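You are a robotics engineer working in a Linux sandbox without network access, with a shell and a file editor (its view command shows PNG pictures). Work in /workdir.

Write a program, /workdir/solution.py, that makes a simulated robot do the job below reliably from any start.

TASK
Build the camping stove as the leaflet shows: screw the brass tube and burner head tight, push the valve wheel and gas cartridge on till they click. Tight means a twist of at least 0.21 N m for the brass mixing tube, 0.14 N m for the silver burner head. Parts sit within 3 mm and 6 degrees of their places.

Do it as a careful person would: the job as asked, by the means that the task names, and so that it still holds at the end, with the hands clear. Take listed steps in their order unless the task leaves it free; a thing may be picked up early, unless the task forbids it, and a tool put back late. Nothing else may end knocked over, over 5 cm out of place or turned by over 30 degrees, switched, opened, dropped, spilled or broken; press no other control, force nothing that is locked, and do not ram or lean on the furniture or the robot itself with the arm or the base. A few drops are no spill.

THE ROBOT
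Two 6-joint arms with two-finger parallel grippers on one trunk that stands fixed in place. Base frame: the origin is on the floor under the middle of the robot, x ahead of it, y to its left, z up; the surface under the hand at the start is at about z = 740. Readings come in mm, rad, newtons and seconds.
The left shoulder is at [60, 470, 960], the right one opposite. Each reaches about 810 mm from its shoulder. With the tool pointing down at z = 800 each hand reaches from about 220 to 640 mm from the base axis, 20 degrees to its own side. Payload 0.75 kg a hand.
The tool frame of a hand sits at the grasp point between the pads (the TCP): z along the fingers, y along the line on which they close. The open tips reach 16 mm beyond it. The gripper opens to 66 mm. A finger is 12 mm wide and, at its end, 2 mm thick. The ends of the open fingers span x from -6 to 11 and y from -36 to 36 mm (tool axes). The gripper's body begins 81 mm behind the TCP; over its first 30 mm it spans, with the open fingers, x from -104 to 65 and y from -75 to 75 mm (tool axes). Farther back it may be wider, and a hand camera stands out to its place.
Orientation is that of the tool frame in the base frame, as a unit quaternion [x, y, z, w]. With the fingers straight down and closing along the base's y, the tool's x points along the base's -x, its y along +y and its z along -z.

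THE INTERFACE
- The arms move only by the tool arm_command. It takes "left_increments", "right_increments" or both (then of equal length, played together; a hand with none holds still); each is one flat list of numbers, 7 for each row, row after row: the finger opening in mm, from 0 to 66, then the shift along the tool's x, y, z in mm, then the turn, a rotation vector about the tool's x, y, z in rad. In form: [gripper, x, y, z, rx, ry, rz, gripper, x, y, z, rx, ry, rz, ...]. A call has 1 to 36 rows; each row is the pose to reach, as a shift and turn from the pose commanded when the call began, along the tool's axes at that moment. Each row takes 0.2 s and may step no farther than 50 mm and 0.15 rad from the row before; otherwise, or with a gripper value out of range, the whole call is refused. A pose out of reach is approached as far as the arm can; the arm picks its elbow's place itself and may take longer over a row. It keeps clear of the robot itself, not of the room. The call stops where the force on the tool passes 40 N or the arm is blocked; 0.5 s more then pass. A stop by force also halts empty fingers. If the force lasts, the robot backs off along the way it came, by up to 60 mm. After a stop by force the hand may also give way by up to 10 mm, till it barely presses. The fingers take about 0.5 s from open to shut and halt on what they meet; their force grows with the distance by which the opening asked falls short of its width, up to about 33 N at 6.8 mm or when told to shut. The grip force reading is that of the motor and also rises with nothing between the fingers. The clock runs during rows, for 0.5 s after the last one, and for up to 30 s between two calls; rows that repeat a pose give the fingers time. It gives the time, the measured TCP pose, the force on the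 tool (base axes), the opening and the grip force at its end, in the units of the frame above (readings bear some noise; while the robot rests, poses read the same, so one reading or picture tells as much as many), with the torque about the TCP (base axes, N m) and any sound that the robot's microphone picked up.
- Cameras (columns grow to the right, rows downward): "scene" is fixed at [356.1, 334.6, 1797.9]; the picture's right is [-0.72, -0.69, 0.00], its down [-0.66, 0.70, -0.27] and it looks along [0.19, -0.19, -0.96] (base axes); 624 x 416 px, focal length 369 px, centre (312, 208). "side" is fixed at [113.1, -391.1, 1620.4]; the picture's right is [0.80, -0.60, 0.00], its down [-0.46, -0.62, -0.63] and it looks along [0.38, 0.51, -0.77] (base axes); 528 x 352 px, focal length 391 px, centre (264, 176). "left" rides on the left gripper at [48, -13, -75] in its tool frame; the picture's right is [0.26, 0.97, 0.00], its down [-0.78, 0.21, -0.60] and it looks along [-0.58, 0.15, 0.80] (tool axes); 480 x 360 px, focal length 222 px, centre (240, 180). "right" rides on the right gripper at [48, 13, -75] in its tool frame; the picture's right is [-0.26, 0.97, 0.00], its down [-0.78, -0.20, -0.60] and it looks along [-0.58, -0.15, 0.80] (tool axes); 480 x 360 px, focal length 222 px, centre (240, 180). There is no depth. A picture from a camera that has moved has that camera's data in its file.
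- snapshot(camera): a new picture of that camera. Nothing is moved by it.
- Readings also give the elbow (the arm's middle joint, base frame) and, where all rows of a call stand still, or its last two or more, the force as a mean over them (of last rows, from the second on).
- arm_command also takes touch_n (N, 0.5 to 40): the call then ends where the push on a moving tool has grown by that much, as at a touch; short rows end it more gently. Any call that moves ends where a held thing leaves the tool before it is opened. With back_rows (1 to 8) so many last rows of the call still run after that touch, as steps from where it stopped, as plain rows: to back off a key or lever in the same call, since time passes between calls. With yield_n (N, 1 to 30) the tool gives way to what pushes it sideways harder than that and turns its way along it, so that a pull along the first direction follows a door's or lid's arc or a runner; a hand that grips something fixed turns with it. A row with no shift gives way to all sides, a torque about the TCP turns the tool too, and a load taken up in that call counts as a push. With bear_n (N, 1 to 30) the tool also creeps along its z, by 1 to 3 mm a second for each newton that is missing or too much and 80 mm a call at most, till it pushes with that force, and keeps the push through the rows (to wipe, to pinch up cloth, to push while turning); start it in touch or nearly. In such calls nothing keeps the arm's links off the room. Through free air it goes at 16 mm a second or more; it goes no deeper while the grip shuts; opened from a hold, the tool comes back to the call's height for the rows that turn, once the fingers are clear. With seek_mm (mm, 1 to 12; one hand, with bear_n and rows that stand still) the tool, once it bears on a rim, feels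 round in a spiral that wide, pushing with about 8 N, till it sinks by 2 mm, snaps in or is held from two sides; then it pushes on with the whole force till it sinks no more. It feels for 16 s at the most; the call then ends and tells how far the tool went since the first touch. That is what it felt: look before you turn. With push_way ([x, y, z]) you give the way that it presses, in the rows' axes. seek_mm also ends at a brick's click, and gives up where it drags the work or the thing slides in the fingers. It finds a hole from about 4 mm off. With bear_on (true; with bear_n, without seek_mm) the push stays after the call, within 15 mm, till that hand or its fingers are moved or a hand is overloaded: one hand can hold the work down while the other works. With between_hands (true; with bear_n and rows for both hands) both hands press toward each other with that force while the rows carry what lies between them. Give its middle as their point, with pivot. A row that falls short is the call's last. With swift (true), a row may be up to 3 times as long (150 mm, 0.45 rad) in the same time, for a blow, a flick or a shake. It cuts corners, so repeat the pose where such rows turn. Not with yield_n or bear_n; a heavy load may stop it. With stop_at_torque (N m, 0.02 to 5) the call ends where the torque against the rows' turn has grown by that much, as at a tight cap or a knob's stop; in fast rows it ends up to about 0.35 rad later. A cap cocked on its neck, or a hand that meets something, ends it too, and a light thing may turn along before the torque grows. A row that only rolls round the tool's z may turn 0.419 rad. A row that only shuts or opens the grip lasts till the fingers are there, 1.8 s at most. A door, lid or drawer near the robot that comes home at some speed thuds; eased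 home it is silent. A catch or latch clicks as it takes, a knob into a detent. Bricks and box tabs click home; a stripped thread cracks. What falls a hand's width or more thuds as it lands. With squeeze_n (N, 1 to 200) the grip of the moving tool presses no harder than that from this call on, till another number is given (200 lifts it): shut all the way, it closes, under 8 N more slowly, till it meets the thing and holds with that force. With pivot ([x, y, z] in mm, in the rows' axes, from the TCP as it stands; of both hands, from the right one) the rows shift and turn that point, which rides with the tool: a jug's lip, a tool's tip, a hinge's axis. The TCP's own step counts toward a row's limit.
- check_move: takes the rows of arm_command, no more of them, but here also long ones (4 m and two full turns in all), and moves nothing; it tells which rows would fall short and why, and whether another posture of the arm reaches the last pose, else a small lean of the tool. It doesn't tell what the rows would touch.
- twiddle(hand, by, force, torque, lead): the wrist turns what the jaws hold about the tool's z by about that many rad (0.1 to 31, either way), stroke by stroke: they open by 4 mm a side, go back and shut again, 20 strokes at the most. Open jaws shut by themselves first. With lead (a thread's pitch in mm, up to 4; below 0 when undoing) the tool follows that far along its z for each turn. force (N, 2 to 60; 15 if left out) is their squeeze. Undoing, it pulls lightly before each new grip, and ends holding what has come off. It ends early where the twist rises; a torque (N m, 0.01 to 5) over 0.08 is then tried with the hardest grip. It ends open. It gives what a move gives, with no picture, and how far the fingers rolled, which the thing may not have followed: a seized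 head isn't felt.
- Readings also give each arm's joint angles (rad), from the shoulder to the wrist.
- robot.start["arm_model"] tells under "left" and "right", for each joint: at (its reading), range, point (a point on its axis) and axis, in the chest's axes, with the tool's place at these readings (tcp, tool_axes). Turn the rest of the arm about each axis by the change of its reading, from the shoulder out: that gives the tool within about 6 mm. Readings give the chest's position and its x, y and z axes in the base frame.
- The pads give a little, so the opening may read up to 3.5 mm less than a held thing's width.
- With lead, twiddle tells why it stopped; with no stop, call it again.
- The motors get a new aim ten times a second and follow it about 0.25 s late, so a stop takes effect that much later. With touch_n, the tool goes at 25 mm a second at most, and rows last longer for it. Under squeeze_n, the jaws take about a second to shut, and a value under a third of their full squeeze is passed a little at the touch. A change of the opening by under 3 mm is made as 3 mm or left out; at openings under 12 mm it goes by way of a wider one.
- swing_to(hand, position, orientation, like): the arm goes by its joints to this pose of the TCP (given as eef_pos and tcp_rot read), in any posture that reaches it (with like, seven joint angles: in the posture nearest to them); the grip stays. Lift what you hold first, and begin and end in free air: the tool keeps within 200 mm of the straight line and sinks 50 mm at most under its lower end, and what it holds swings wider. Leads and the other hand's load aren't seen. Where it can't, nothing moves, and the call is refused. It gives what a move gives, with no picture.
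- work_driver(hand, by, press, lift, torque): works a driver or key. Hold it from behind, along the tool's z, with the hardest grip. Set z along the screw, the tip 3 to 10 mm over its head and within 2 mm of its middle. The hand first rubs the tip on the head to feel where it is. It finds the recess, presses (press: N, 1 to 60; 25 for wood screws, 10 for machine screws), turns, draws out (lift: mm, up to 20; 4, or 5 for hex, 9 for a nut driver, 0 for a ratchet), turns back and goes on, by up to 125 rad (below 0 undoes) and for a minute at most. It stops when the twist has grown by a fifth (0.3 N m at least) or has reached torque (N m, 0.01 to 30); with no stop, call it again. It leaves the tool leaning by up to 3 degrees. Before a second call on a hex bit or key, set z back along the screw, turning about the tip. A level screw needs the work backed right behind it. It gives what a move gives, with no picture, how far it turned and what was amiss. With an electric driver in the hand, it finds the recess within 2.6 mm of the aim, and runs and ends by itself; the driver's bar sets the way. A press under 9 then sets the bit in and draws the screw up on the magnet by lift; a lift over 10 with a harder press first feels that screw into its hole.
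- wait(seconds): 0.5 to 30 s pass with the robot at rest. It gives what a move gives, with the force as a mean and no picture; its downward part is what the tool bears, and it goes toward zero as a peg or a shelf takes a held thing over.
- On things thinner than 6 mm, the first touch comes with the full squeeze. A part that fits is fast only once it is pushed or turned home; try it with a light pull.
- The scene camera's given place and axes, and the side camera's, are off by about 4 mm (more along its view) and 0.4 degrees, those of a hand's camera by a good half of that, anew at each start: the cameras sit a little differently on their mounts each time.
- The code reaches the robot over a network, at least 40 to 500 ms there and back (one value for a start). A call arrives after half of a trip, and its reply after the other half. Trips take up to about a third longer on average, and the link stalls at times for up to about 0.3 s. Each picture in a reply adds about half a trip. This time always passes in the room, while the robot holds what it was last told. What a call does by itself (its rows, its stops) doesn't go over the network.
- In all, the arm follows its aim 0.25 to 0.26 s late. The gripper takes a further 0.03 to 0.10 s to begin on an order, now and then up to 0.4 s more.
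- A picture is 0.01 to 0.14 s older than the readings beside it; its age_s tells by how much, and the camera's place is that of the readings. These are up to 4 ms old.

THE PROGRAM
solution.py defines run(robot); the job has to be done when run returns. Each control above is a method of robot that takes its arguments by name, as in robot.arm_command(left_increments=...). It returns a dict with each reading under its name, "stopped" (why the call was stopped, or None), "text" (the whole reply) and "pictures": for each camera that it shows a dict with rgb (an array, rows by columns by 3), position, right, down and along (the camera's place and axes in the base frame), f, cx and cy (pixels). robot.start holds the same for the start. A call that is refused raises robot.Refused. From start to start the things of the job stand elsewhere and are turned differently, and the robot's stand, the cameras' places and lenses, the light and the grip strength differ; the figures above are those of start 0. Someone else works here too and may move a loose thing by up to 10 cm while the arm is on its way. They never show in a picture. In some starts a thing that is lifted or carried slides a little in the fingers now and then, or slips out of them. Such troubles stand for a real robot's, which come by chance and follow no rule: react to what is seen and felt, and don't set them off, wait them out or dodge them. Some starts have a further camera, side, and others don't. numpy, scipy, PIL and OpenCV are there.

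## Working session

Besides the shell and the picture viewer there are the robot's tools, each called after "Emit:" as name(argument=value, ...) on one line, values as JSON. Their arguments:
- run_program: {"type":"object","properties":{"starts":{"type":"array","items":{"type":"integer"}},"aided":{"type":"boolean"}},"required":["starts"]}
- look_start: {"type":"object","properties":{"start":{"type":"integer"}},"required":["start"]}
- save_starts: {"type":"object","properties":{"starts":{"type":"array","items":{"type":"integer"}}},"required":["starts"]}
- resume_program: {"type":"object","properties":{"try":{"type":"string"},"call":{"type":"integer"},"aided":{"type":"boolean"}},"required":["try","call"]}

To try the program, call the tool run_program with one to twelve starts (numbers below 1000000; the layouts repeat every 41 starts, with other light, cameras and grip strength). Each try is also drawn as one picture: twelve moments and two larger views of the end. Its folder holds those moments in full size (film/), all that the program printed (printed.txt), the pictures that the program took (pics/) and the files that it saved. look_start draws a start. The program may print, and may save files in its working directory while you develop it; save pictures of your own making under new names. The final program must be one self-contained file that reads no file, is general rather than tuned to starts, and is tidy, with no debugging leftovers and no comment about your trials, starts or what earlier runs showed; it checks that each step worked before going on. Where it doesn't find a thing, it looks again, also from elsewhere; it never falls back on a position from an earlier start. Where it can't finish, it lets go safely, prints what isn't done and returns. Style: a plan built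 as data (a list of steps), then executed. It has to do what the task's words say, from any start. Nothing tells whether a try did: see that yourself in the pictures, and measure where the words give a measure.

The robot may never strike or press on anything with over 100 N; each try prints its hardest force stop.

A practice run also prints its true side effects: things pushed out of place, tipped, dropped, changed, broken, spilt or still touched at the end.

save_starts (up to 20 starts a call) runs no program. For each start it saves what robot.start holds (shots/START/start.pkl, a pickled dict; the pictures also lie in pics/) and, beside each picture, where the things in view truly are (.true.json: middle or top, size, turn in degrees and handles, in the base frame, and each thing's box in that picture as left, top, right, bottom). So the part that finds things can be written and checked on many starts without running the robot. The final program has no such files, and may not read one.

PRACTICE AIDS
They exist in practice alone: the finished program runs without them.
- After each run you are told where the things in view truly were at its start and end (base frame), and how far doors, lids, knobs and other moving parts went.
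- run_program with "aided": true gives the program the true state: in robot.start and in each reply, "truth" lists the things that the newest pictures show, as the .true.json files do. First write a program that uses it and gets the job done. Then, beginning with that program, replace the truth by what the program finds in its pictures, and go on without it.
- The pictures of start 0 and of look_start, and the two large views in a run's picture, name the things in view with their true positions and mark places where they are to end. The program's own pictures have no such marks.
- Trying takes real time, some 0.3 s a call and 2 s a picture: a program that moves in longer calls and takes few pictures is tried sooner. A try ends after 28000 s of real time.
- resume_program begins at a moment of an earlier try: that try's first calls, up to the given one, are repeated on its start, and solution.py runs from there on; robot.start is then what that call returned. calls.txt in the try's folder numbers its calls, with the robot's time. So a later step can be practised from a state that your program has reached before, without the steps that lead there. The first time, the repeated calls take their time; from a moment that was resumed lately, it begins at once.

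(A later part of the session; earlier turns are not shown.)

```bash
cd /workdir; cat src/f_bench.py src/g_grasp.py
```

```text
# ---------------------------------------------------------------- the bench
def spread(x, y, z, rx, ry, rz):
    """Covariance of a pose from its standard deviations (mm and degrees)."""
    return np.diag([x, y, z, rx * DEG, ry * DEG, rz * DEG]) ** 2


def carried(cov, T):
    """A pose covariance in the axes of a frame that has the pose T in the former one."""
    R, (x, y, z) = T[:3, :3], T[:3, 3]
    A = block_diag(R.T, R.T)
    A[:3, 3:] = -R.T @ np.array([[0, -z, y], [z, 0, -x], [-y, x, 0]])
    return A @ cov @ A.T


class Thing:
    """A thing with its pose on what bears it: the board, another thing, or a hand."""

    def __init__(self, name, shape, T, cov=None, landmark=False):
        self.name, self.shape, self.landmark = name, shape, landmark
        self.bearer, self.rest = None, T
        self.cov = spread(0.1, 0.1, 0.1, 0.1, 0.1, 0.1) if cov is None else cov

    @property
    def T(self):
        if self.bearer is None:
            return self.rest
        return (self.bearer.tool() if isinstance(self.bearer, Arm) else self.bearer.T) @ self.rest

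    def within(self, other):
        """Whether this is the other thing or is borne by it."""
        return self is other or isinstance(self.bearer, Thing) and self.bearer.within(other)

    def lay(self, bearer, cov, T=None):
        T = self.T if T is None else T
        self.bearer, self.rest, self.cov = bearer, np.eye(4), cov
        self.rest = inv(self.T) @ T


class Bench:
    """What is known of the things, and the means to look at them and to keep clear of them."""

    def __init__(self, robot):
        self.robot = robot
        self.arms = self.left, self.right = Arm(robot, "left"), Arm(robot, "right")
        self.things = {}
        self.add("table", TABLE, np.eye(4))
        self.add("leaflet", LEAFLET, np.eye(4))
        self.add("board", BOARD, np.eye(4), landmark=True)
        self.add("body", BODY, np.eye(4), landmark=True)
        self.add("cartridge", CARTRIDGE, shift(115, -141.9, 32.5) @ turn(EX, np.pi / 2))
        for k, T in enumerate(PETAL_RACKS):
            self.add(f"petal {k + 1}", PETAL, T @ turn(EX, 2.16 * DEG), landmark=True)
        for k, T in enumerate(ARM_RACKS):
            self.add(f"pot arm {k + 1}", POT_ARM, T @ turn(EX, 2.4 * DEG), landmark=True)

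    def add(self, name, *args, **options):
        self.things[name] = Thing(name, *args, **options)

    def other(self, arm):
        return self.left if arm is self.right else self.right

    # Looking.
    def screens(self, arm, without):
        back = inv(arm.camera())
        screens = [(shape(round(a.gap)), back @ a.tool(), 1.5)
                   for shape, a in ((finger_shape, arm), (hand_shape, self.other(arm)))]
        for thing in self.things.values():
            if thing not in without and thing.shape not in (TABLE, LEAFLET):
                doubt = np.sqrt(np.trace(thing.cov[:3, :3]))
                screens.append((thing.shape, back @ thing.T, -0.15 if doubt < 1 else min(doubt, 4)))
        return screens

    def look(self, arm):
        """Takes a picture with the hand's camera and learns from the landmarks where the hand is."""
        picture = Picture(self.robot.snapshot(camera=arm.side)["pictures"][arm.side])
        arm.q = arm.chain.solve(picture.given @ inv(arm.mount), arm.q)
        landmarks = [thing for thing in self.things.values() if thing.landmark]
        shape = Shape(2.5)
        for thing in landmarks:
            shape.add(thing.shape, thing.T)
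        J = arm.expect()
        blur = carried(spread(0.1, 0.1, 0.2, 0.04, 0.04, 0.04), inv(arm.camera()))
        fit = Fit(picture, shape, inv(arm.camera()), J @ arm.cov @ J.T + blur, self.screens(arm, landmarks))
        fit.search(1200).refine()
        picture.located = fit.support > 0.5 and fit.count > 40 and fit.surprise < 6
        if picture.located:
            arm.learn(fit, J)
        TRACE("look", arm, fit)
        return picture

    def fit(self, arm, picture, thing, T=None, cov=None):
        """Fits a thing, with all that it bears, to the hand's picture, near where it is expected."""
        T, cov = thing.T if T is None else T, thing.cov if cov is None else cov
        parts = [part for part in self.things.values() if part.within(thing)]
        shape = Shape(thing.shape.step)
        for part in parts:
            shape.add(part.shape, inv(thing.T) @ part.T)
        fit = Fit(picture, shape, inv(arm.camera()) @ T, cov, self.screens(arm, parts))
        return fit.search().refine()

    def measure(self, arm, picture, thing, doubt=0, least=0.55):
        """Corrects a thing's pose from the hand's picture; tells whether it was there."""
        fit = self.fit(arm, picture, thing, cov=thing.cov + doubt)
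        TRACE(thing.name, arm, fit)
        if fit.support < least or fit.count < 15:
            return False
        thing.rest, thing.cov = thing.rest @ nudge(fit.x), fit.cov
        return True

    # Keeping clear.
    def clearance(self, arm, q, opening=None, load=None, ignore=(), limit=30.0):
        """The least distance from the arm, and from a load (shape, pose in the tool), to other things."""
        T = arm.tool(q)
        bodies = [(hand_shape(round(arm.opening if opening is None else opening)), T)]
        if load:
            bodies.append((load[0], T @ load[1]))
        others = [(thing.shape, thing.T) for thing in self.things.values()
                  if thing not in ignore and thing.bearer is not arm]
        other = self.other(arm)
        if other not in ignore:
            others.append((hand_shape(round(other.gap), 25), other.tool()))
        frames = [inv(arm.board) @ F for F in arm.chain.frames(q)]
        links = np.linspace(frames[2][:3, 3], frames[4][:3, 3], 16)
        for shape, S in others:
            for body, B in bodies:
                limit = apart(body, B, shape, S, limit)
            limit = min(limit, shape.distance(put(inv(S), links), limit + 32) - 32)
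        return limit

    def clear(self, arm, a, b, margin):
        """Whether the straight way between two postures keeps the margin, or gains it from its ends."""
        load = arm.held and (arm.held.shape, arm.held.rest)
        length = np.abs(b - a) @ [650, 650, 500, 250, 250, 110]
        ends = [self.clearance(arm, q, load=load, limit=margin) for q in (a, b)]
        done = 0.0
        while done < length:
            wanted = min(margin, ends[0] - 2 + 0.05 * done, ends[1] - 2 + 0.05 * (length - done))
            room = self.clearance(arm, a + (b - a) * done / length, load=load, limit=margin + 60)
            if room < wanted:
                return False
            done += max(12, 1.5 * (room - wanted))
        return True

    def route(self, arm, goal, margin=20):
        """A way through free air to a posture: straight, or by way of raised postures at either end."""
        rng = np.random.default_rng(2)
        lifts = [np.array([0, -k * share, k * (share - 1), 0, k, 0]) for k in (0.12, 0.3, 0.5) for share in (1, 1.6)]
        pairs = sorted(itertools.product([np.zeros(6)] + lifts, repeat=2), key=lambda pair: np.abs(pair).sum())
        pairs += [[lifts[rng.integers(6)] + rng.normal(0, [0.1, 0.15, 0.2, 0.2, 0.3, 0.2]) for _ in "ab"] for _ in range(60)]

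        @lru_cache(None)
        def clear(a, b):
            return a == b or self.clear(arm, np.array(a), np.array(b), margin)

        for up, down in pairs:
            way = [q + lift for q, lift in ((arm.q, up), (goal, down)) if lift.any()]
            stops = [tuple(q) for q in (arm.q, *way, goal)]
            if all(arm.chain.easy(q) for q in way) and all(clear(a, b) for a, b in zip(stops, stops[1:])):
                return [*way, goal]
        raise Trouble(f"there is no free way for the {arm.side} hand")

    def travel(self, arm, goal):
        arm.follow(self.route(arm, goal))

    def viewpoint(self, arm, point, heading, tilt, distance, row=100):
        """The posture in which the camera sees a point from that far, or None."""
        R = rot(EZ * heading) @ rot(EY * -tilt) @ np.diag([-1.0, 1.0, -1.0])
        offset = put(arm.seat(), unit([0, (row - 180) / 222, 1]) * distance)
        q = arm.solve(pose(np.asarray(point) - R @ offset, R))
        load = arm.held and (arm.held.shape, arm.held.rest)
        return q if q is not None and self.clearance(arm, q, load=load) > 15 else None


# ---------------------------------------------------------------- choosing hands and grasps
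DOWN = pose(R=np.diag([-1.0, 1.0, -1.0]))
LIFT = np.array([0, 0, 22.0])
PADS = np.array([3.0, 0, 13])
LYING = spread(1.0, 1.0, 0.2, 0.2, 0.2, 1.0)
RACKED = carried(spread(0.5, 0.3, 0.2, 4, 0.5, 1.0), shift(z=-4))


def pinch(tip, tilt, heading=0.0):
    """The tool's pose with the middle of the finger ends at tip, leaning about its closing line."""
    return pose(tip) @ turn(EZ, heading) @ turn(EY, tilt) @ DOWN @ shift(-3, 0, -16)


class Sort:
    """How a sort of part is held: grasps as (tool pose in the part, cost), and its symmetries."""

    def __init__(self, width, opening, room, grasps, turns, doubt=LYING):
        self.width, self.opening, self.room, self.doubt = width, opening, room, doubt
        self.flat = width < 6
        self.grasps = sorted(grasps, key=lambda grasp: grasp[1])
        self.turns = [turn(EZ, 2 * np.pi * k / turns) for k in range(turns)]


def round_grasps(middle, least, headings=(0.0,)):
    """Grasps across an upright round part: the pads at height middle, the ends above least."""
    grasps = []
    for tilt in np.arange(-50, 51, 10) * DEG:
        height = max(middle - 8 * np.cos(tilt), least + 6 * abs(np.sin(tilt)))
        for heading in headings:
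            tip = rot(EZ * heading) @ [-5 * np.sin(tilt), 0, height]
            grasps.append((pinch(tip, tilt, heading), 6 * tilt ** 2))
    return grasps


def plate_grasps(points, tilts):
    """Grasps of a plate by its faces, with the pads at these (x, z, cost)."""
    return [(pinch((x - 6 * np.sin(tilt), 0, z - 6 * np.cos(tilt)), tilt), cost + 1.5 * tilt ** 2)
            for x, z, cost in points for tilt in np.array(tilts) * DEG]


def cartridge_grasps():
    """Grasps across the cartridge; the tool lies at right angles to it or leans along it."""
    return [(shift(z=z) @ turn(EY, np.pi / 2 + tilt) @ shift(z=-beyond) @ pinch((0, 0, 0), 0),
             ((z - 100) / 25) ** 2 + 2 * tilt ** 2 + (14 - beyond) / 4)
            for z in (100, 120, 140) for tilt in np.arange(-45, 46, 15) * DEG for beyond in (14, 8)]


SORTS = {
    DISH: Sort(54.1, 66, 3, round_grasps(9, 5.6, (0.0, np.pi)), 3),
    TUBE: Sort(19.6, 40, 4, round_grasps(16, 6.5), 24),
    HEAD: Sort(42.2, 60, 1.5, round_grasps(6, 2.4), 24),
    WHEEL: Sort(25, 42, 2.5, round_grasps(11, 3.5), 24),
    POT_ARM: Sort(3, 22, 6, [(turn(EZ, flip) @ G, cost) for flip in (0, np.pi) for G, cost in
                          plate_grasps([(0, 48, 0), (0, 61, 0.5), (0, 32, 1.5)], range(-80, 81, 10))], 1, RACKED),
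    PETAL: Sort(2, 20, 6, plate_grasps([(0, 38, 0), (0, 48, 0.5), (15, 41, 1), (-15, 41, 1), (12, 28, 1.5), (-12, 28, 1.5)], range(-90, 91, 10)), 2, RACKED),
    CARTRIDGE: Sort(65, 66, 4, cartridge_grasps(), 36, spread(1, 1, 2, 0.5, 0.5, 0.01)),
}


class Way:
    """How a hand holds a part at some place: which of its like turns, the grasp and the posture."""

    def __init__(self, arm, place, turn, grasp, cost, q):
        self.arm, self.turn, self.grasp, self.cost, self.q = arm, turn, grasp, cost, q
        self.T = place @ turn


def cheapest(plans):
    """The best of some plans (cost, way, way)."""
    return min(plans, key=lambda plan: plan[0], default=(np.inf, None, None))


class Planner:
    """Finds the hands, grasps and postures in which a part can be taken, passed on and set down."""

    def __init__(self, bench):
        self.bench = bench

    def strain(self, arm, q):
        """The cost of a posture: it grows toward the ends of the arm's reach and of its joints."""
        if q is None:
            return np.inf
        stretch = arm.chain.stretch(arm.chain.tool(q))
        room = np.minimum(q - arm.chain.low, arm.chain.high - q)[[1, 3, 4, 5]].min()
        return (max(0, stretch - 575) / 15) ** 2 + (max(0, 0.5 - room) / 0.3) ** 2 \
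            + (max(0, 0.5 - abs(q[4])) / 0.3) ** 2 + 0.03 * q[5] ** 2 + 0.2 * q[3] ** 2

    def way(self, arm, thing, place, turns, grasp, out, back=45):
        """The easiest way to hold a part at a place, in one of these turns, or None.

        out is the shift (board axes) that takes the part clear; the open hand leaves backward.
        """
        sort, bench = SORTS[thing.shape], self.bench
        ignore = thing, bench.other(arm)
        postures = [(S, arm.solve(place @ S @ grasp)) for S in turns]
        ways = [Way(arm, place, S, grasp, self.strain(arm, q), q) for S, q in postures if q is not None]
        best = None
        for way in sorted(ways, key=lambda way: way.cost):
            if best and way.cost >= best.cost:
                break
            tool = way.T @ grasp
            stops = [(tool @ shift(z=-far), sort.opening) for far in range(0, back + 1, 15)]
            stops += [(pose(out * share) @ tool, sort.width) for share in (1, 0.5) if out.any()]
            room = sort.room
            for T, opening in stops:
                q = arm.solve(T, way.q)
                inside = q is not None and np.abs(q - way.q).max() < 0.7
                room = bench.clearance(arm, q, opening, ignore=ignore, limit=room) if inside else 0
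                if room < 1:
                    break
            else:
                way.cost += 4 * (1 - room / sort.room) ** 2
                best = way if not best or way.cost < best.cost else best
        return best

    def options(self, thing, place, out, arms=None):
        """For each hand and grasp the easiest way to hold a part at a place."""
        sort, ways = SORTS[thing.shape], {}
        for arm in arms or self.bench.arms:
            for k, (grasp, cost) in enumerate(sort.grasps):
                way = self.way(arm, thing, place, sort.turns, grasp, out)
                if way:
                    way.cost += cost / 2
                    ways[arm, k] = way
        return ways

    def direct(self, takes, sets):
        """The best plan to take and set down with the same hand and grasp."""
        return cheapest((takes[key].cost + sets[key].cost, takes[key], sets[key]) for key in takes if key in sets)

    def halt(self, thing, takes, sets):
        """The best plan to stand a part on a free spot of the board: (cost, way to take it, way to stand it)."""
        bench, plans, tried = self.bench, [], []
        others = [other for other in bench.things.values() if other is not thing and other.shape is not TABLE]
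        spots = [shift(x, y) for x in range(-135, 136, 10) for y in range(-450, 120, 10)]
        spots.sort(key=lambda T: max(np.linalg.norm((arm.board @ T)[:3, 3] - arm.chain.shoulder) for arm in bench.arms))
        for T in spots:
            if len(tried) < (5 if cheapest(plans)[0] < 8 else 15) and all(np.linalg.norm(T - S) > 25 for S in tried) \
                    and apart(thing.shape, T @ shift(z=1), RACKS, np.eye(4), 10) >= 10 \
                    and all(apart(thing.shape, T, other.shape, other.T, 12) >= 12 for other in others if other.shape is not BOARD):
                tried.append(T)
                there = self.options(thing, T @ turn(EZ, len(tried) * 25 * DEG), LIFT)
                cost, take, set_down = self.direct(takes, there)
                plans.append((cost + self.direct(there, sets)[0], take, set_down))
        return cheapest(plans)

    def meeting(self, thing, takes, sets):
        """The best plan to pass a part on in the air: (cost, way to take it, the two hands' ways there)."""
        sort, plans = SORTS[thing.shape], []
        pairs = sorted(((a, b) for a in takes.values() for b in sets.values() if a.arm is not b.arm),
                       key=lambda pair: pair[0].cost + pair[1].cost)
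        stages = [(0, 0, sort.width, sort.width)] + [(one, two, *openings) for far in (0, 20) for one, two, openings in (
            (0, far, (sort.width, sort.opening)), (far, 0, (sort.opening, sort.width)))]
        roomy = ((a, b, S) for a, b in pairs for S in sort.turns
                 if np.linalg.norm(put(a.grasp, PADS) - put(S @ b.grasp, PADS)) > 17
                 and all(apart(hand_shape(round(first), 30), a.grasp @ shift(z=-one),
                               hand_shape(round(second)), S @ b.grasp @ shift(z=-two), 6) >= 6
                         for one, two, first, second in stages))
        for a, b, S in itertools.islice(roomy, 10):
            for heading, tilt in itertools.product(range(0, 360, 20), range(-60, 61, 20)):
                T = inv(a.arm.board) @ shift(370, 0, 950) @ turn(EZ, heading * DEG) @ turn(EY, tilt * DEG)
                ways = [Way(way.arm, T, U, way.grasp, 0, way.arm.solve(T @ U @ way.grasp))
                        for way, U in ((a, np.eye(4)), (b, S))]
                cost = a.cost + b.cost
                for way in ways:
                    along = (way.T @ way.grasp)[:3, 2]
                    cost += self.strain(way.arm, way.q) + 3 * max(0, along[2] + 0.4)
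                    cost += 3 * max(0, along[1] * np.sign(way.arm.chain.shoulder[1]) + 0.3)
                plans.append((cost, a, ways))
        return cheapest(plans)

    def stroke(self, thing):
        """The best plan to turn a round part: (cost, way at the start of a stroke, angle of the stroke)."""
        sort, plans = SORTS[thing.shape], []
        place, step = pose(thing.T[:3, 3]), 2 * np.pi / len(sort.turns)
        for arm, (grasp, cost) in itertools.product(self.bench.arms, sort.grasps):
            if cheapest(plans)[0] < cost + 2:
                continue
            ways = [self.way(arm, thing, place, [S], grasp, np.zeros(3), back=15) for S in sort.turns]
            for first, way in enumerate(ways):
                run = [way]
                while way and len(run) < 12:
                    after = ways[first - len(run)]
                    if not after or np.abs(after.q - run[-1].q).max() > 0.6:
                        break
                    run.append(after)
                    angle = step * (len(run) - 1)
                    plans.append((cost + 6 / angle + max(way.cost for way in run), run[0], angle))
        return cheapest(plans)
```

```bash
cd /workdir; cat src/h_skill.py src/i_plan.py src/x_dev.py src/e13.py
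```

```text
# ---------------------------------------------------------------- skills
PASSED = spread(1.2, 1.2, 1.2, 0.7, 1, 0.7)
NESTED = spread(0.7, 0.7, 0.4, 0.15, 0.15, 0.5)
FIRM = spread(0.1, 0.1, 0.1, 0.1, 0.1, 0.1)


STRAIGHT = [("depth", 6, 0), ("depth", 9, 0), ("force", 7, 0)]
TURNING = [("depth", 6, 0), ("depth", 9, -0.12), ("depth", 10, 0.12), ("depth", 10, 0), ("force", 14, 0)]
LEVEL = [("depth", 3, 0), ("force", 3, 0), ("force", 6, 0), ("force", 9, 0)]


class Seat:
    """Where a part belongs on its bearer. It meets the rim that high (mm along z), and is inside below that.

    coaxing lists the moves that lead it over the rim: to a depth (with a turn), or with a force.
    """

    def __init__(self, bearer, rest, rim, inside, coaxing):
        self.bearer, self.rest, self.rim, self.inside, self.coaxing = bearer, rest, rim, inside, coaxing
        self.lift = LIFT * (1 - self.T[2, 2])

    @property
    def T(self):
        return self.bearer.T @ self.rest


class Worker:
    """Takes parts, carries them and sets them down."""

    def __init__(self, bench):
        self.bench, self.robot, self.things = bench, bench.robot, bench.things
        self.planner = Planner(bench)

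    def park(self, arm):
        """Takes a hand up and out to its own side."""
        side = 1 if arm is self.bench.left else -1
        goal = arm.chain.solve(shift(370, side * 400, 1040) @ DOWN)
        if np.abs(goal - arm.q).max() > 0.1:
            self.bench.travel(arm, goal)

    def calibrate(self, arm):
        """Looks at the stove and the racks from several sides, to learn how the readings err."""
        bench = self.bench
        self.park(bench.other(arm))
        toward = inv(arm.board)[:3, :3] @ (arm.board[:3, 3] - arm.chain.shoulder)
        bearing = np.arctan2(toward[1], toward[0])
        seen = 0
        for heading, distance in ((0, 340), (1.0, 300), (-1.0, 290), (0, 230), (1.9, 260), (-1.9, 260), (-0.5, 200)):
            point = (0, 50 if arm is bench.left else -30, 20)
            views = (bench.viewpoint(arm, point, bearing + heading * share, tilt, distance + more)
                     for more in (0, 60) for share in (1, 0.7, 0.4) for tilt in np.arange(0.1, 1.2, 0.2))
            q = next((q for q in views if q is not None), None)
            if q is not None:
                bench.travel(arm, q)
                seen += bench.look(arm).located
        if seen < 3:
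            raise Trouble(f"the {arm.side} hand doesn't recognise the stove")

    def hover(self, arm, T, near=None):
        q = arm.solve(T, near)
        if q is None:
            raise Trouble(f"the {arm.side} hand can't reach that far")
        self.bench.travel(arm, q)

    # Taking and setting down.
    def pick(self, thing, way):
        """Takes a part in the planned way: from where it stands, or from the other hand."""
        arm, bench, sort = way.arm, self.bench, SORTS[thing.shape]
        giver = thing.bearer if isinstance(thing.bearer, Arm) else None
        thing.rest, thing.cov, thing.landmark = thing.rest @ way.turn, carried(thing.cov, way.turn), False
        if not giver:
            self.park(bench.other(arm))
        arm.opening = sort.opening
        self.hover(arm, thing.T @ way.grasp @ shift(z=-45), way.q)
        for back in (20, 8, 0):
            picture = bench.look(arm)
            if not sort.flat:
                there = bench.measure(arm, picture, thing, sort.doubt, least=0.45)
            elif back == 20:
                # A plate shows only its edge here; the fingers will set it straight.
                fit = bench.fit(arm, picture, thing, cov=PASSED if giver else RACKED)
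                TRACE(thing.name, arm, fit)
                there = fit.support > 0.4
            if not there:
                raise Trouble(f"the {thing.name} isn't where it was")
            arm.glide(thing.T @ way.grasp @ shift(z=-back), pace=0.5)
        arm.settle(thing.T @ way.grasp)
        width = arm.grip(0)
        NOTE("pick", arm.side, thing.name, "gap", width, "off", gap(thing.T @ way.grasp, arm.tool()) * [1, 1, 1, 57, 57, 57])
        if not sort.width - 4.5 < width < sort.width + 2:
            raise Trouble(f"the fingers shut to {width:.0f} mm on the {thing.name}")
        self.take(arm, thing)
        if giver:
            self.withdraw(giver, sort.opening)
            self.park(giver)
        else:
            arm.glide(pose(LIFT) @ arm.tool(), pace=0.4, free=False)

    def take(self, arm, thing):
        """Notes that the hand holds a part, which the fingers have centred and set straight."""
        rest = inv(arm.tool()) @ thing.T
        held = put(inv(rest), PADS) * [SORTS[thing.shape].flat, 0, 1]
        at = put(rest, held) * [1, 0, 1]
        rest = pose(R=rot(np.cross(rest[:3, 1] * np.sign(rest[1, 1]), EY))) @ rest
        rest[:3, 3] += at - put(rest, held)
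        thing.bearer, thing.rest, arm.held = arm, rest, thing
        thing.cov = self.in_hand(thing, 0.6, 0.8)

    def in_hand(self, thing, slide, swing):
        """The doubt about a held part that may slide (mm) and swing (degrees) between the pads."""
        return carried(spread(slide, 0.2, slide, 0.3, swing, 0.3), pose(-PADS) @ thing.rest)

    def withdraw(self, arm, opening):
        """Opens the hand and backs it away."""
        arm.held = None
        arm.relax()
        arm.grip(opening)
        arm.glide(arm.tool() @ shift(z=-45), partly=True, pace=0.5, free=False)

    def let_go(self, arm, bearer, cov, T=None):
        thing = arm.held
        thing.lay(bearer, cov, T)
        self.withdraw(arm, SORTS[thing.shape].opening)

    def set_down(self, way):
        """Stands the held part on the board."""
        arm, thing = way.arm, way.arm.held
        self.hover(arm, pose(LIFT) @ way.T @ inv(thing.rest), way.q)
        self.check_hold(arm, self.bench.look(arm))
        arm.glide(shift(z=5) @ way.T @ inv(thing.rest), pace=0.5)
        for depth in (3, 6, 9):
            arm.glide(shift(z=-depth) @ way.T @ inv(thing.rest), pace=0.25, free=False)
            if thing.T[2, 3] > 2 - depth:
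                break
        NOTE("set down", thing.name, gap(way.T, thing.T))
        self.let_go(arm, None, spread(2, 2, 0.2, 0.2, 0.2, 2), pose(thing.T[:3, 3] * [1, 1, 0], way.T[:3, :3]))

    def fetch(self, thing, seat):
        """Gets a part into a hand that can bring it to its seat; gives the way to hold it there."""
        planner, flat = self.planner, SORTS[thing.shape].flat
        sets = planner.options(thing, seat.T, seat.T[:3, 2] * (seat.rim + 8) + seat.lift)
        for patience in (3, np.inf):
            giver = thing.bearer if isinstance(thing.bearer, Arm) else None
            takes = planner.options(thing, thing.T, LIFT * (not giver), giver and [self.bench.other(giver)])
            if not takes or not sets:
                break
            cost, take, way = planner.direct(takes, sets)
            if cost > patience + sum(min(way.cost for way in ways.values()) for ways in (takes, sets)):
                relay, first, stop = (planner.meeting if flat else planner.halt)(thing, takes, sets)
                NOTE("relay", relay, "direct", cost)
                if relay + 1 < cost:
                    self.pick(thing, first)
                    if flat:
                        self.hover(stop.arm, stop.T @ inv(thing.rest), stop.q)
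                        self.check_hold(stop.arm, self.bench.look(stop.arm))
                    else:
                        self.set_down(stop)
                    continue
            if take:
                NOTE("direct", cost, "stretch", way.arm.chain.stretch(way.arm.chain.tool(way.q)), "tilt", np.arccos(-way.grasp[2, 2]) / DEG)
                self.pick(thing, take)
                return way
        raise Trouble(f"no hand can bring the {thing.name} to its place")

    def check_hold(self, arm, picture):
        """Sees how the held part sits in the fingers."""
        thing = arm.held
        TRACE("tight", arm, self.bench.fit(arm, picture, thing))
        self.bench.measure(arm, picture, thing, self.in_hand(thing, 1.0, 2.5), least=0.35)

    # Fitting parts together.
    def sight(self, arm, seat):
        """Looks where the stove is; gives the picture."""
        bench = self.bench
        picture = bench.look(arm)
        bench.measure(arm, picture, self.things["body"], NESTED, least=0.4)
        if seat.bearer.shape is DISH:
            bench.measure(arm, picture, seat.bearer, spread(0.2, 0.2, 0.1, 0.1, 0.1, 0.5), least=0.4)
        return picture

    def toward(self, arm, seat, aim, height, angle=0.0, **options):
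        """Brings the held part to a spot beside its seat's axis; gives where it is then."""
        thing = arm.held
        arm.glide(seat.T @ shift(*aim, height) @ turn(EZ, angle) @ inv(thing.rest), partly=True, **options)
        NOTE("  toward", aim, height, "->", gap(seat.T, thing.T) * [1, 1, 1, 57, 57, 57], arm.reading("wrist_force"))
        return gap(seat.T, thing.T)[:3]

    def push(self, arm, seat, force, extra=(0, 0, 0)):
        """Pushes the held part along its seat's axis with a force; gives where it is then."""
        thing = arm.held
        at = gap(seat.T, thing.T)
        q = arm.solve(seat.T @ shift(*at[:2] / 2, at[2] - 1) @ inv(thing.rest), arm.q)
        arm.bear(arm.q if q is None else q, extra - force * seat.T[:3, 2], thing.rest[:3, 3])
        NOTE("  push", force, "->", gap(seat.T, thing.T) * [1, 1, 1, 57, 57, 57], arm.reading("wrist_force"))
        return gap(seat.T, thing.T)[:3]

    def insert(self, way, seat):
        """Leads the held part into its seat. Where it stands on the rim, the next likeliest spot is tried."""
        arm, thing = way.arm, way.arm.held
        seat.rest = seat.rest @ way.turn
        spots = np.mgrid[-4:4.1:0.25, -4:4.1:0.25].reshape(2, -1).T
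        odds, aim = (1 + (spots ** 2).sum(1) / 1.5) ** -2, np.zeros(2)
        self.hover(arm, pose(seat.lift) @ seat.T @ shift(z=seat.rim + 16) @ inv(thing.rest), way.q)
        for _ in range(10):
            self.check_hold(arm, self.sight(arm, seat))
            self.toward(arm, seat, aim, seat.rim + 8, pace=0.4)
            self.toward(arm, seat, aim, seat.rim + 4, pace=0.3)
            self.check_hold(arm, self.sight(arm, seat))
            arm.settle(seat.T @ shift(*aim, seat.rim + 3), thing.rest, slack=(0.5, 0.5, 1.5))
            for kind, amount, angle in seat.coaxing:
                if kind == "depth":
                    at = self.toward(arm, seat, aim, seat.rim - amount, angle, pace=0.2, free=False)
                else:
                    at = self.push(arm, seat, amount)
                if at[2] < seat.inside:
                    return
            odds = odds * (1 - 0.8 * np.exp(-(((spots - at[:2]) ** 2).sum(1) / 1.5) ** 2))
            aim = spots[cv2.GaussianBlur(odds.reshape(33, 33), (0, 0), 3).argmax()]
            arm.relax()
            self.toward(arm, seat, aim, seat.rim + 14, pace=0.4, free=False)
        raise Trouble(f"the {thing.name} doesn't go into its seat")

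    def swing(self, arm, axis, tool, start, end, **options):
        """Takes the tool round the z axis of a frame, between two angles from its pose tool."""
        q, path = arm.q, []
        for angle in np.linspace(start, end, int(abs(end - start) / 0.05) + 2)[1:]:
            q = arm.solve(axis @ turn(EZ, angle) @ inv(axis) @ tool, q)
            if q is None:
                break
            path.append(q)
        if path:
            arm.follow(path, **options)

    def twist(self, arm):
        """The twist that the hand puts on an upright part: the torque on its last joint, less the friction."""
        along = arm.chain.tool(arm.q)[:3, 2]
        torques = [arm.reading("moment") @ along]
        while abs(torques[0]) > 0.15 and len(torques) < 4:
            arm.note(self.robot.wait(seconds=0.5))
            torques.append(arm.reading("moment") @ along)
        return (np.mean(torques) * np.sign(along[2]) - 0.04) / abs(along[2])

    def screw(self, thing, seat, goal):
        """Turns a part that stands on its thread, stroke by stroke, till the twist is goal; gives the most that it was."""
        sort, bench = SORTS[thing.shape], self.bench
        _, way, span = self.planner.stroke(thing)
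        if way is None:
            raise Trouble(f"no hand can turn the {thing.name}")
        arm, most, spent = way.arm, 0.0, 0.0
        NOTE("stroke", arm.side, span, "tilt", np.arccos(-way.grasp[2, 2]) / DEG, way.q)
        self.park(bench.other(arm))
        arm.opening = sort.opening
        self.hover(arm, way.T @ way.grasp @ shift(z=-15), way.q)
        for _ in range(int(45 / span)):
            if not bench.measure(arm, self.sight(arm, seat), thing, spread(0.2, 0.2, 1, 0.3, 0.3, 0.01), least=0.4):
                raise Trouble(f"the {thing.name} isn't on its thread")
            height, axis = gap(seat.T, thing.T)[2], pose(thing.T[:3, 3])
            tool = axis @ way.turn @ way.grasp
            arm.glide(tool, pace=0.4)
            arm.settle(tool)
            arm.grip(0)
            angle = twist = 0.0
            while angle < span and most < goal:
                step = min(1.0 if height > 3 else 0.15 if twist > 0.09 else 0.35, span - angle + 1e-6)
                self.swing(arm, axis, shift(z=-3 if height > 1.5 else -1) @ tool, -angle, -angle - step, pace=0.6, free=False)
                angle, twist = angle + step, self.twist(arm)
                NOTE("   turn", angle, "h", height, "twist", twist, "lag", (arm.aim - arm.q - arm.lag[:, 0])[5] * 1e3, gap(axis @ turn(EZ, -angle) @ inv(axis) @ tool, arm.tool())[:3], arm.reading("wrist_force"))
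                if height < 2.5:
                    most, spent = max(most, twist), spent + step * (twist > 0.12)
            arm.relax()
            arm.grip(sort.opening)
            if most >= goal or spent > 3:
                break
            self.swing(arm, axis, shift(z=1) @ tool, -angle, 0)
        self.withdraw(arm, sort.opening)
        return most

    def thumb(self, thing, way):
        """Pushes on top of the wheel with shut fingers; tells whether it snapped home.

        The stove gives way till its gas socket rests on the board, and is eased back afterward.
        """
        arm, body = way.arm, self.things["body"]
        R = (way.T @ way.grasp)[:3, :3]
        tip = np.array([3.2 - np.clip(30 * R[2, 0], -5.7, 5.7), 0, 17])

        def touch(lean, depth, **options):
            hinge = body.T @ shift(0, -50, 4)
            top = put(hinge @ turn(EX, lean) @ inv(hinge) @ thing.T, (0, 0, 16.85 - depth))
            arm.glide(pose(top - R @ tip, R), **options)
            return pose(top - R @ tip, R)

        touch(0, -25, pace=0.5)
        self.bench.measure(arm, self.bench.look(arm), thing, spread(0.5, 0.5, 1, 0.5, 0.5, 0.01), least=0.4)
        arm.grip(0)
        arm.settle(touch(0, -5, pace=0.4))
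        for lean in (0, 3, 6, 9):
            touch(lean * DEG, 2, pace=0.2, free=False)
        q, arm.heard = arm.q, ""
        for force in range(12, 37, 3):
            stopped = arm.bear(q, rot(EX * 5 * DEG) @ -EZ * force, tip)
            NOTE("  thumb", force, gap(arm.tool(q), arm.tool())[:3], arm.reading("wrist_force"))
            if stopped or "snap" in arm.heard:
                break
        arm.relax()
        for lean in (6, 3, 0):
            touch(lean * DEG, -1, pace=0.2, free=False)
        touch(0, -30, pace=0.5, free=False)
        return "snap" in arm.heard


# ---------------------------------------------------------------- the job
class Builder(Worker):
    """The ways in which a part that has been led into its seat is brought home."""

    def lay_in(self, way, seat):
        arm, thing = way.arm, way.arm.held
        self.push(arm, seat, 5)
        self.let_go(arm, seat.bearer, SORTS[thing.shape].doubt, seat.T)
        self.bench.measure(arm, self.sight(arm, seat), thing)
        NOTE("seated", gap(seat.T, thing.T) * [1, 1, 1, 57, 57, 57])

    def screw_on(self, way, seat, thread, twist):
        arm, thing = way.arm, way.arm.held
        self.push(arm, seat, 5)
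        self.let_go(arm, seat.bearer, spread(0.3, 0.3, 1, 0.3, 0.3, 0.01), seat.T @ shift(z=thread))
        NOTE("most", self.screw(thing, seat, twist))
        thing.lay(seat.bearer, FIRM, seat.T)

    def click_on(self, way, seat):
        arm, thing = way.arm, way.arm.held
        self.toward(arm, seat, (0, 0), -1, pace=0.2, free=False)
        self.let_go(arm, seat.bearer, FIRM, seat.T)
        NOTE("snapped", self.thumb(thing, way))

    def plug_in(self, way, seat):
        arm = way.arm
        arm.heard = ""
        for force in range(8, 37, 2):
            self.push(arm, seat, force, -EZ * (2 + force / 6))
            if "snap" in arm.heard or arm.reply["stopped"]:
                break
        self.let_go(arm, seat.bearer, FIRM, seat.T)


# Each step: the part, what bears it, its seat (pose, rim, inside, coaxing), and how it is brought home.
PLAN = [
    ("dish", "body", (shift(z=38.44) @ turn(EZ, np.pi / 2), 10.8, 2.5, STRAIGHT), Builder.lay_in, {}),
    ("tube", "body", (shift(z=50.44), 12.3, 6.5, TURNING), Builder.screw_on, dict(thread=3.7, twist=0.26)),
    ("head", "body", (shift(z=76.4), 9, 6.9, TURNING), Builder.screw_on, dict(thread=5.5, twist=0.28)),
    ("wheel", "body", (shift(0, -94.1, 52.6), 9.9, 6, TURNING), Builder.click_on, {}),
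    *[(f"pot arm {k + 1}", "dish", (ARM_MOUTHS[j] @ shift(z=-11), 11, 4, STRAIGHT), Builder.lay_in, {})
      for k, j in enumerate((2, 0, 1))],
    *[(f"petal {k + 1}", "dish", (PETAL_MOUTHS[j] @ shift(z=-10), 10, 3.5, STRAIGHT), Builder.lay_in, {})
      for k, j in enumerate((3, 2, 1, 0, 4, 5))],
    ("cartridge", "body", (shift(0, -112.6, 33) @ turn(EX, np.pi / 2), 8.4, 5.5, LEVEL), Builder.plug_in, {}),
]


import pickle, time, traceback, builtins
_NF=[]
def say(*a):
    if not _NF: _NF.append(open('notes.txt','w'))
    builtins.print(*a,file=_NF[0],flush=True)
LOG=[]; VERB=[1]
np.set_printoptions(precision=2,suppress=True,linewidth=170)
def TRACE(tag,arm,fit):
    if VERB[0]: say(f'  {arm.side[0]} {tag} n{fit.count} sup{fit.support:.2f} z{fit.surprise:.1f}',np.r_[fit.x[:3],fit.x[3:]/DEG] if tag!='look' else (lambda g:np.r_[g[:3],g[3:]/DEG])(gap(inv(fit.start),inv(fit.T))))
    p=fit.picture
    if not hasattr(p,'rec'):
        p.rec=dict(rgb=p.rgb,f=p.f,side=arm.side,fits=[],tag=TAG[0],q=arm.q,gap=float(arm.reading('finger_gap')),t=arm.reply['time_s'],truth=arm.reply.get('truth')); LOG.append(p.rec)
    B=BENCH[0]
    p.rec.update(cam=arm.camera(),tool=arm.tool(),otool=B.other(arm).tool(),ogap=float(B.other(arm).reading('finger_gap')),things={n:t.T for n,t in B.things.items()},error=arm.error)
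    p.rec['fits'].append((tag,fit.T,fit.linear(*fit.visible())[0].astype(np.float32) if fit.count>0 else np.zeros((0,2)),fit.support))
TAG=['']; BENCH=[None]
def truthof(r):
    T={}
    for t in r['truth']: T.setdefault(t['name'].split()[-1],[]).append(t)
    return T
def aided(robot):
    B=Bench(robot); BENCH[0]=B
    T=truthof(robot.start); c=T['board'][0]['centre']; board=shift(c[0],c[1]+60,755); B.true=board
    for a in B.arms: a.board=board@shift(3,-2,1)
    for n,s in(('dish',DISH),('tube',TUBE),('head',HEAD),('wheel',WHEEL)):
        t=T[n][0]; B.add(n,s,inv(board)@shift(*t['centre'][:2],755)@turn(EZ,(t['yaw']+180)*DEG),spread(3,3,.3,.2,.2,3 if n=='dish' else .01))
    return B
def tell(B,*names):
    if 'truth' not in B.robot.start: return
    T=truthof(B.robot.snapshot(camera='scene'))
    for n in names:
        for t in T.get(n,[]): say('   truth',n,np.array(t['centre'])-B.true[:3,3],'yaw',t['yaw'],'tilt',t['tilt'],np.array(t['foot_top_z'])-755)
def save(): pickle.dump(LOG,open('log.pkl','wb'))
def view(B,arm,tag,point,heading,tilt,dist,things=(),row=100):
    q=B.viewpoint(arm,point,heading,tilt,dist,row)
    if q is None: print('no view',tag,heading,tilt); return
    try: B.travel(arm,q)
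    except Trouble as e: print(tag,e); return
    TAG[0]=tag; p=B.look(arm)
    for t in things: B.measure(arm,p,B.things[t],spread(1,1,.1,.1,.1,.01 if t!='dish' else 1))
    return p
class Counted:
    def __init__(s,r): s._r=r; s.n=0; s.start=r.start; s.Refused=r.Refused
    def __getattr__(s,k):
        f=getattr(s._r,k)
        def g(*a,**kw):
            out=f(*a,**kw); s.n+=1
            o=[l for l in out.get('text','').split('\n') if not l.startswith(('left_','right_','chest','time')) and 'joints allow' not in l and 'stops so far' not in l and l.strip()] if k!='snapshot' else []
            ks=[x for x in out if not x.startswith(('left_','right_','chest','time','stopped','text','pictures','truth','taken')) and 'joints allow' not in x]
            if o: say(f'  !! call {s.n} {k} t={out.get("time_s")}',o)
            return out
        return g
def run(robot):
    try: main(Counted(robot))
    finally: save()
def _ids(): return {k:v for k,v in globals().items() if isinstance(v,(Shape,type))}
def checkpoint(W,name,*more):
    ids={id(v):k for k,v in _ids().items()}; ids[id(W.robot)]='ROBOT'
    class P(pickle.Pickler):
        def persistent_id(s,o): return ids.get(id(o))
    P(open(f'ck_{name}.pkl','wb')).dump((W,W.robot.n,*more)); say('CHECKPOINT',name,'call',W.robot.n)
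def resume(robot,run,name):
    import glob
    ids=_ids(); ids['ROBOT']=robot
    class U(pickle.Unpickler):
        def persistent_load(s,k): return ids[k]
    W,n,*more=U(open(glob.glob(f'/workdir/runs/{run}*/ck_{name}.pkl')[0],'rb')).load(); robot.n=n; BENCH[0]=W.bench
    return (W,*more) if more else W
def NOTE(*a): say(f'[{max(x.reply["time_s"] for x in BENCH[0].arms):.0f}]',*[np.round(x,2) if isinstance(x,float) else x for x in a])
def odd(arm): return [l for l in arm.reply['text'].split('\n') if not l.startswith(('left_','right_','chest','time')) and 'joints allow' not in l]
MOVES=[]
_follow=Arm.follow
def _logged(s,path,*a,**k):
    q0,a0,lag=s.q,s.aim,s.lag.copy(); r=_follow(s,path,*a,**k)
    MOVES.append(dict(side=s.side,q0=q0,a0=a0,goal=path[-1],aim=s.aim,q=s.q,way=s.way.copy(),lag=lag,free=k.get('free',True),t=s.reply['time_s'],F=s.reading('wrist_force'),M=s.reading('moment'),J=s.chain.jacobian(s.q),tq=s.chain.torques(s.q),tag=TAG[0]))
    return r
Arm.follow=_logged
def save(): pickle.dump(LOG,open('log.pkl','wb')); pickle.dump(MOVES,open('moves.pkl','wb'))
def steps(W,first=0,last=99):
    T=W.things; B=W.bench
    for name,bearer,seat,finish,options in PLAN[first:last]:
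        key=name.split()[-1] if name[0]!='p' else name.split()[-2]
        for attempt in range(2):
            TAG[0]=name; NOTE('STEP',name); S=Seat(T[bearer],*seat)
            try:
                way=W.fetch(T[name],S); W.insert(way,S); finish(W,way,S,**options); break
            except Trouble as e:
                NOTE('TROUBLE',name,e); print(name,e); tell(B,key)
                if any(a.held for a in B.arms) and 'left the tool' not in str(e) and 0: return
                for a in B.arms:
                    if a.held: a.held.lay(None,LYING,shift(0,0,-300)); a.held=None
                    if abs(a.tool()[2,3])<150: W.withdraw(a,max(40,a.opening))
                    W.park(a)
                if name[0]=='p': T[name].lay(None,LYING,shift(0,0,-300)); break
                t=truthof(B.robot.snapshot(camera='scene')).get(key)
                if not t or t[0]['tilt']>10 or t[0]['foot_top_z'][0]>757: return
                t=t[0]; T[name].lay(None,spread(3,3,.3,.2,.2,3 if name=='dish' else .01),inv(B.true)@shift(*t['centre'][:2],755)@turn(EZ,(t['yaw']+180)*DEG))
        else: return
        checkpoint(W,name.replace(' ',''))
def main(robot):
    B=aided(robot); L,R=B.arms; W=Builder(B); T=B.things; VERB[0]=1; t0=time.time()
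    W.calibrate(R); W.calibrate(L)
    for x in T.values(): x.landmark=x.name=='board'
    for k,X in enumerate(PETAL_RACKS): T[f'petal {k+1}'].rest=X
    for k,X in enumerate(ARM_RACKS): T[f'pot arm {k+1}'].rest=X
    checkpoint(W,'cal'); steps(W)
    tell(B,'petal','arm','cartridge','body'); print('real',time.time()-t0)
```

```bash
cd /workdir; cat t10.py; echo ------; cat t12.py; echo ------; cat dv.py; echo -----; cat t4.py; echo ----; cat mock.py; echo ---; cat summ.py
```

```text
exec(open('dv.py').read())
def scan(picture,shape,camera,poses,blur):
    points,tangents=Fit(picture,shape,inv(camera)@poses[len(poses)//2],np.eye(6)).visible()
    return
def find_board(picture):
    shape=Shape(2.5).add(BOARD).add(BODY).add(CARTRIDGE,shift(115,-141.9,32.5)@turn(EX,np.pi/2))
    back=inv(picture.given); cands=[]
    points,tangents=Fit(picture,shape,back@shift(480,100,755),np.eye(6)).visible()
    points,tangents=points[::2],tangents[::2]
    grid=np.mgrid[300:701:8,-200:401:8,755:756].reshape(3,-1).T
    for yaw in np.arange(-20,21,2)*DEG:
        R=rot(EZ*yaw); P=points@R.T
        mid=put(back,P+grid.mean(0)); along=picture.project(put(back,P+grid.mean(0)+tangents@R.T))-picture.project(mid)
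        bins=np.round(np.arctan2(-along[:,0],along[:,1])*8/np.pi).astype(int)%8
        px=np.rint(picture.project(put(back,P[None]+grid[:,None]))).astype(int).clip(0,picture.size-1)
        s=picture.edge_maps(1.5)[bins,px[...,1],px[...,0]].mean(1)
        cands.append((s.max(),yaw,grid[s.argmax()],s))
    s,yaw,p,S=max(cands,key=lambda c:c[0]); second=max(c[3][np.linalg.norm(grid-p,axis=1)>40].max() for c in cands)
    fit=Fit(picture,shape,back@pose(p,rot(EZ*yaw)),spread(6,6,6,.5,.5,1.2)).search().refine()
    return fit,s,second
if __name__=='__main__':
  for n in range(40):
    st=pickle.load(open(f'shots/{n}/start.pkl','rb')); T=json.load(open(f'shots/{n}/pics/000_scene.true.json'))['things']
    c=[t for t in T if 'board' in t['name']][0]['centre']; p=Picture(st['pictures']['scene']); t0=time.time()
    f,s,s2=find_board(p); g=gap(shift(c[0],c[1]+60,755),p.given@f.T)
    print(n,'side' in st['pictures'],f'{s:.3f} {s2:.3f} sup{f.support:.2f}',np.round(g*[1,1,1,57,57,57],1),f'{time.time()-t0:.1f}')
------
exec(open('dv.py').read())
D=pickle.load(open('v/cams.pkl','rb'))
def arm_shape(ch,q):
    F=ch.frames(q); sh=Shape().add(hand_shape(66),F[-1])
    for a,b in((0,2),(2,4)): sh.block(*[F[k][:3,3]+50*np.array(s) for k in(a,b) for s in itertools.product((-1,1),repeat=3)])
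    return sh
LOOK={'dish':(50,74,8),'tube':(10,23,10),'head':(15,28,10),'wheel':(9,20,12)}
def maps(p,cam,inner,outer,h):
    grid=np.mgrid[-260:261:2,-620:461:2,h:h+1][...,0].transpose(1,2,0)
    im=np.log(p.sample(p.project(put(inv(cam),grid)))+8)
    board=np.median(im[50:210,60:500].reshape(-1,3),0)
    k=cv2.getStructuringElement(cv2.MORPH_ELLIPSE,(inner//2*2+1,)*2).astype(np.float32)
    mid=cv2.filter2D(im,-1,k/k.sum()); soft=cv2.GaussianBlur(im,(0,0),1)
    M=np.array([[1/3,1/3,1/3],[2,-2,0],[0,-2,2]],np.float32).T
    d=[np.linalg.norm((mid-np.roll(soft,np.rint(v[:2]/2).astype(int),(0,1)))@M,axis=2) for v in ring(outer,16)]
    return grid,np.sort(d,0)[3],(mid-board)@M
if __name__=='__main__':
  S={k:[] for k in LOOK}
  for n in range(40):
    st=pickle.load(open(f'shots/{n}/start.pkl','rb'))
    c=[t for t in json.load(open(f'shots/{n}/pics/000_scene.true.json'))['things'] if 'board' in t['name']][0]['centre']; B=shift(c[0],c[1]+60,755)
    arms=Shape()
    for s in('left','right'): arms.add(arm_shape(Chain(st,s),np.array(st[s+'_joint angles'])[Chain.USED]),inv(B))
    for camn in('scene','side'):
      p=Picture(st['pictures'][camn]); cam=D[n][camn]
      for k,(i,o,h) in LOOK.items():
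        t=D[n]['truth'][k][0]
        if arms.hides(cam[:3,3],t+ring(o*.7,8),8).any(): continue
        px=p.project(put(inv(cam),t))
        if (px<10).any() or (px>p.size-10).any(): continue
        g,s,col=maps(p,cam,i,o,h); near=np.linalg.norm(g[...,:2]-t[:2],axis=2)<10; j=np.unravel_index((s*near).argmax(),s.shape)
        S[k].append((n,camn=='side',s[j],*col[j],np.linalg.norm(g[j][:2]-t[:2])))
  for k in S:
    a=np.array(S[k]); print(k,len(a)); print(np.percentile(a[:,2:],[0,5,50,95,100],axis=0))
------
"""offline helpers, second generation"""
import json, pickle, glob, sys, time
for f in sorted(glob.glob('/workdir/src/[a-k]_*.py')): exec(open(f).read())
_s=open('/workdir/dev.py').read(); exec(_s[_s.index('def loadpic'):_s.index('def fitpix')])
_s=open('/workdir/ba.py').read(); exec(_s[_s.index('MOUNT='):])
np.set_printoptions(precision=2,suppress=True,linewidth=170)
def TRACE(*a): pass
def rundir(run): return sorted(glob.glob(f'/workdir/runs/{run}*'))[-1]
def recs(run,tags=None):
    out=[]
    for i,r in enumerate(pickle.load(open(rundir(run)+'/log.pkl','rb'))):
        if tags is None or any(r['tag'].startswith(t) for t in tags):
            h,w=r['rgb'].shape[:2]
            p=Picture(dict(rgb=r['rgb'],f=r['f'],cx=w/2,cy=h/2,right=EX,down=EY,along=EZ,position=(0,0,0))); p.__dict__.update({k:v for k,v in r.items() if k not in('rgb','f')}); p.i=i; out.append(p)
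    return out
def hands(p): return [(finger_shape(round(p.gap)),inv(p.cam)@p.tool,2.5)]
def label(im,t): cv2.putText(im,t,(3,12),0,.45,(255,0,255),1); return im
def showfits(ps,cols=4,s=400,crop='auto',out='/workdir/v/a.png',skip=('look',),gamma=.7):
    ims=[]
    for p in ps:
        sets=[(f[2],COL[i%5]) for i,f in enumerate(p.fits) if f[0] not in skip and len(f[2])]
        ims.append(label(draw(p,sets,s,crop if sets else None,gamma=gamma),f'{p.i} {p.tag} '+' '.join(f'{f[3]:.2f}' for f in p.fits)))
    tile(ims,cols,out)
-----
"""planning-only feasibility: python t4.py STARTS"""
exec(open('dv.py').read())
_s=open('src/x_dev.py').read(); exec(_s[_s.index('def truthof'):_s.index('def tell')]); BENCH=[None]
class Rob:
    def __init__(s,n):
        s.start=pickle.load(open(f'shots/{n}/start.pkl','rb')); T=json.load(open(f'shots/{n}/pics/000_scene.true.json'))['things']
        names={t['name'] for t in T}
        s.start['truth']=T+[t for t in json.load(open(f'shots/{n}/pics/000_side.true.json'))['things'] if t['name'] not in names]
import os
TH=float(os.environ.get('TH',0))
def setup(n):
    B=aided(Rob(n)); B.boss=B.true[:2,3].copy(); B.true=B.true@shift(165,-500)@turn(EZ,TH*DEG)@shift(-165,500); P=Planner(B); T=B.things
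    for a in B.arms: a.board=B.true; a.q=a.chain.solve(shift(290,np.sign(a.chain.shoulder[1])*490,1040)@DOWN)
    for k,X in enumerate(PETAL_RACKS): T[f'petal {k+1}'].rest=X
    for k,X in enumerate(ARM_RACKS): T[f'pot arm {k+1}'].rest=X
    return B,P,T
def d(w): 
    t=w.arm.tool(w.q); return f'{w.arm.side[0]}{np.degrees(np.arccos(-t[2,2])):.0f}'
def best(o): return (lambda w:f'{d(w)}:{w.cost:.1f}')(min(o.values(),key=lambda w:w.cost)) if o else 'NONE'
if __name__=='__main__':
  for n in map(int,sys.argv[1:]):
    B,P,T=setup(n); t0=time.time(); out=[]
    for name,bearer,seat,finish,options in PLAN:
        t=T[name]; S=Seat(T[bearer],*seat)
        a=P.options(t,t.T,LIFT); b=P.options(t,S.T,S.T[:3,2]*(S.rim+8)+S.lift); c,_,w=P.direct(a,b)
        az=np.degrees(np.arctan2(S.T[1,3],S.T[0,3]))%360
        s=f"{name[:3]}{f'{az:.0f}' if name[0]=='p' else ''} "+(f'{d(w)}:{c:.1f}' if w else '--')
        if c>4: s+=f'[{best(a)}>{best(b)}'+(f' R{(P.meeting if SORTS[t.shape].flat else P.halt)(t,a,b)[0]:.1f}' if a and b else '')+']'
        t.lay(S.bearer,FIRM,S.T)
        if 'twist' in options:
            c2,w2,span=P.stroke(t)
            if c2>5: c=9; s+=f' S{d(w2)}:{c2:.1f},{span:.1f}' if w2 else ' S--'
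        if c>3: out.append(s)
    print(n,B.boss,' | '.join(out),f'{time.time()-t0:.0f}s',flush=True)
----
"""kinematic stand-in for smoke tests: python mock.py START"""
import json,sys
exec(open('solution.py').read())
class Mock:
    class Refused(Exception): pass
    def __init__(s,n):
        s.start=pickle.load(open(f'shots/{n}/start.pkl','rb')); T=json.load(open(f'shots/{n}/pics/000_scene.true.json'))['things']
        names={t['name'] for t in T}
        s.start['truth']=T+[t for t in json.load(open(f'shots/{n}/pics/000_side.true.json'))['things'] if t['name'] not in names]
        s.C={k:Chain(s.start,k) for k in('left','right')}; s.r=dict(s.start); s.r['text']=''; s.calls=s.pics=0
        s.q={k:np.array(s.start[k+'_joint angles'])[Chain.USED] for k in s.C}; s.g={k:66 for k in s.C}
    def reply(s):
        s.r=dict(s.r); s.calls+=1
        for k,C in s.C.items():
            s.r[k+'_joint angles']=np.insert(s.q[k],2,0); s.r[k+'_eef_pos']=C.tool(s.q[k])[:3,3]
            g=s.g[k]; B=BENCH[0]; a=B.left if k=='left' else B.right
            for t in B.things.values():
                if t.shape in SORTS and t.shape.distance(put(inv(t.T)@a.tool(s.q[k]),[[3,0,10],[3,0,0]]),5)<2.5: g=max(g,SORTS[t.shape].width-1.5)
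            s.r[k+'_finger_gap']=g
        return s.r
    def arm_command(s,**kw):
        for k,C in s.C.items():
            if k+'_increments' in kw:
                rows=np.array(kw[k+'_increments']).reshape(-1,7); T0=P=C.tool(s.q[k]); assert len(rows)<=36
                for r in rows:
                    T=T0@nudge(r[1:]); d=gap(P,T); assert np.linalg.norm(d[:3])<50 and np.linalg.norm(d[3:])<.15,d
                    s.q[k]=C.solve(T,s.q[k]); P=T; s.g[k]=r[0]; s.r['time_s']+=.2
                    assert (s.q[k]>C.low).all() and (s.q[k]<C.high).all(),s.q[k]
        s.r['time_s']+=.5; return s.reply()
    def snapshot(s,camera): s.pics+=1; return s.start
    def wait(s,**k): return s.reply()
    twiddle=wait
def _look(s,arm):
    s.robot._r.pics+=1; p=type('P',(),{})(); p.located=True; return p
Bench.look=_look; Bench.measure=lambda s,*a,**k:True; Arm.BANDS=Arm.BANDS*1e-3
def save(): pass
def checkpoint(*a): pass
Bench.fit=lambda *a,**k:None
def TRACE(*a): pass
def tell(*a): pass
if __name__=='__main__':
  for n in sys.argv[1:]:
    m=Mock(int(n)); t0=time.time(); run(m); print('start',n,'calls',m.calls,'pics',m.pics,'robot s',round(m.r['time_s']),'cpu',round(time.time()-t0))
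---
"""python summ.py RUN : one line per start and step"""
import sys,glob,re,numpy as np
for d in sorted(glob.glob(f'runs/{sys.argv[1]}*')):
    L=open(d+'/notes.txt').read().split('\n'); out=[]; cur=None
    for i,l in enumerate(L):
        m=re.match(r'\[(\d+)\] STEP (.*)',l)
        if m: cur=dict(n=m[2].replace('pot arm ','a').replace('petal ','p')[:4],tries=0,sup=[],z=0,few=0,t=m[1]); out.append(cur)
        if not cur: continue
        if ' tight ' in l:
            m=re.search(r'n(\d+) sup([\d.]+) z([\d.]+)',L[i+1]); cur['tries']+=.5
            if m: cur['sup'].append(float(m[2])); cur['z']=max(cur['z'],float(m[3]))
    print(d[-7:],' '.join(f"{c['n']}:{c['tries']:.0f}/{min(c['sup'],default=0):.2f}/{c['z']:.1f}" for c in out))
```

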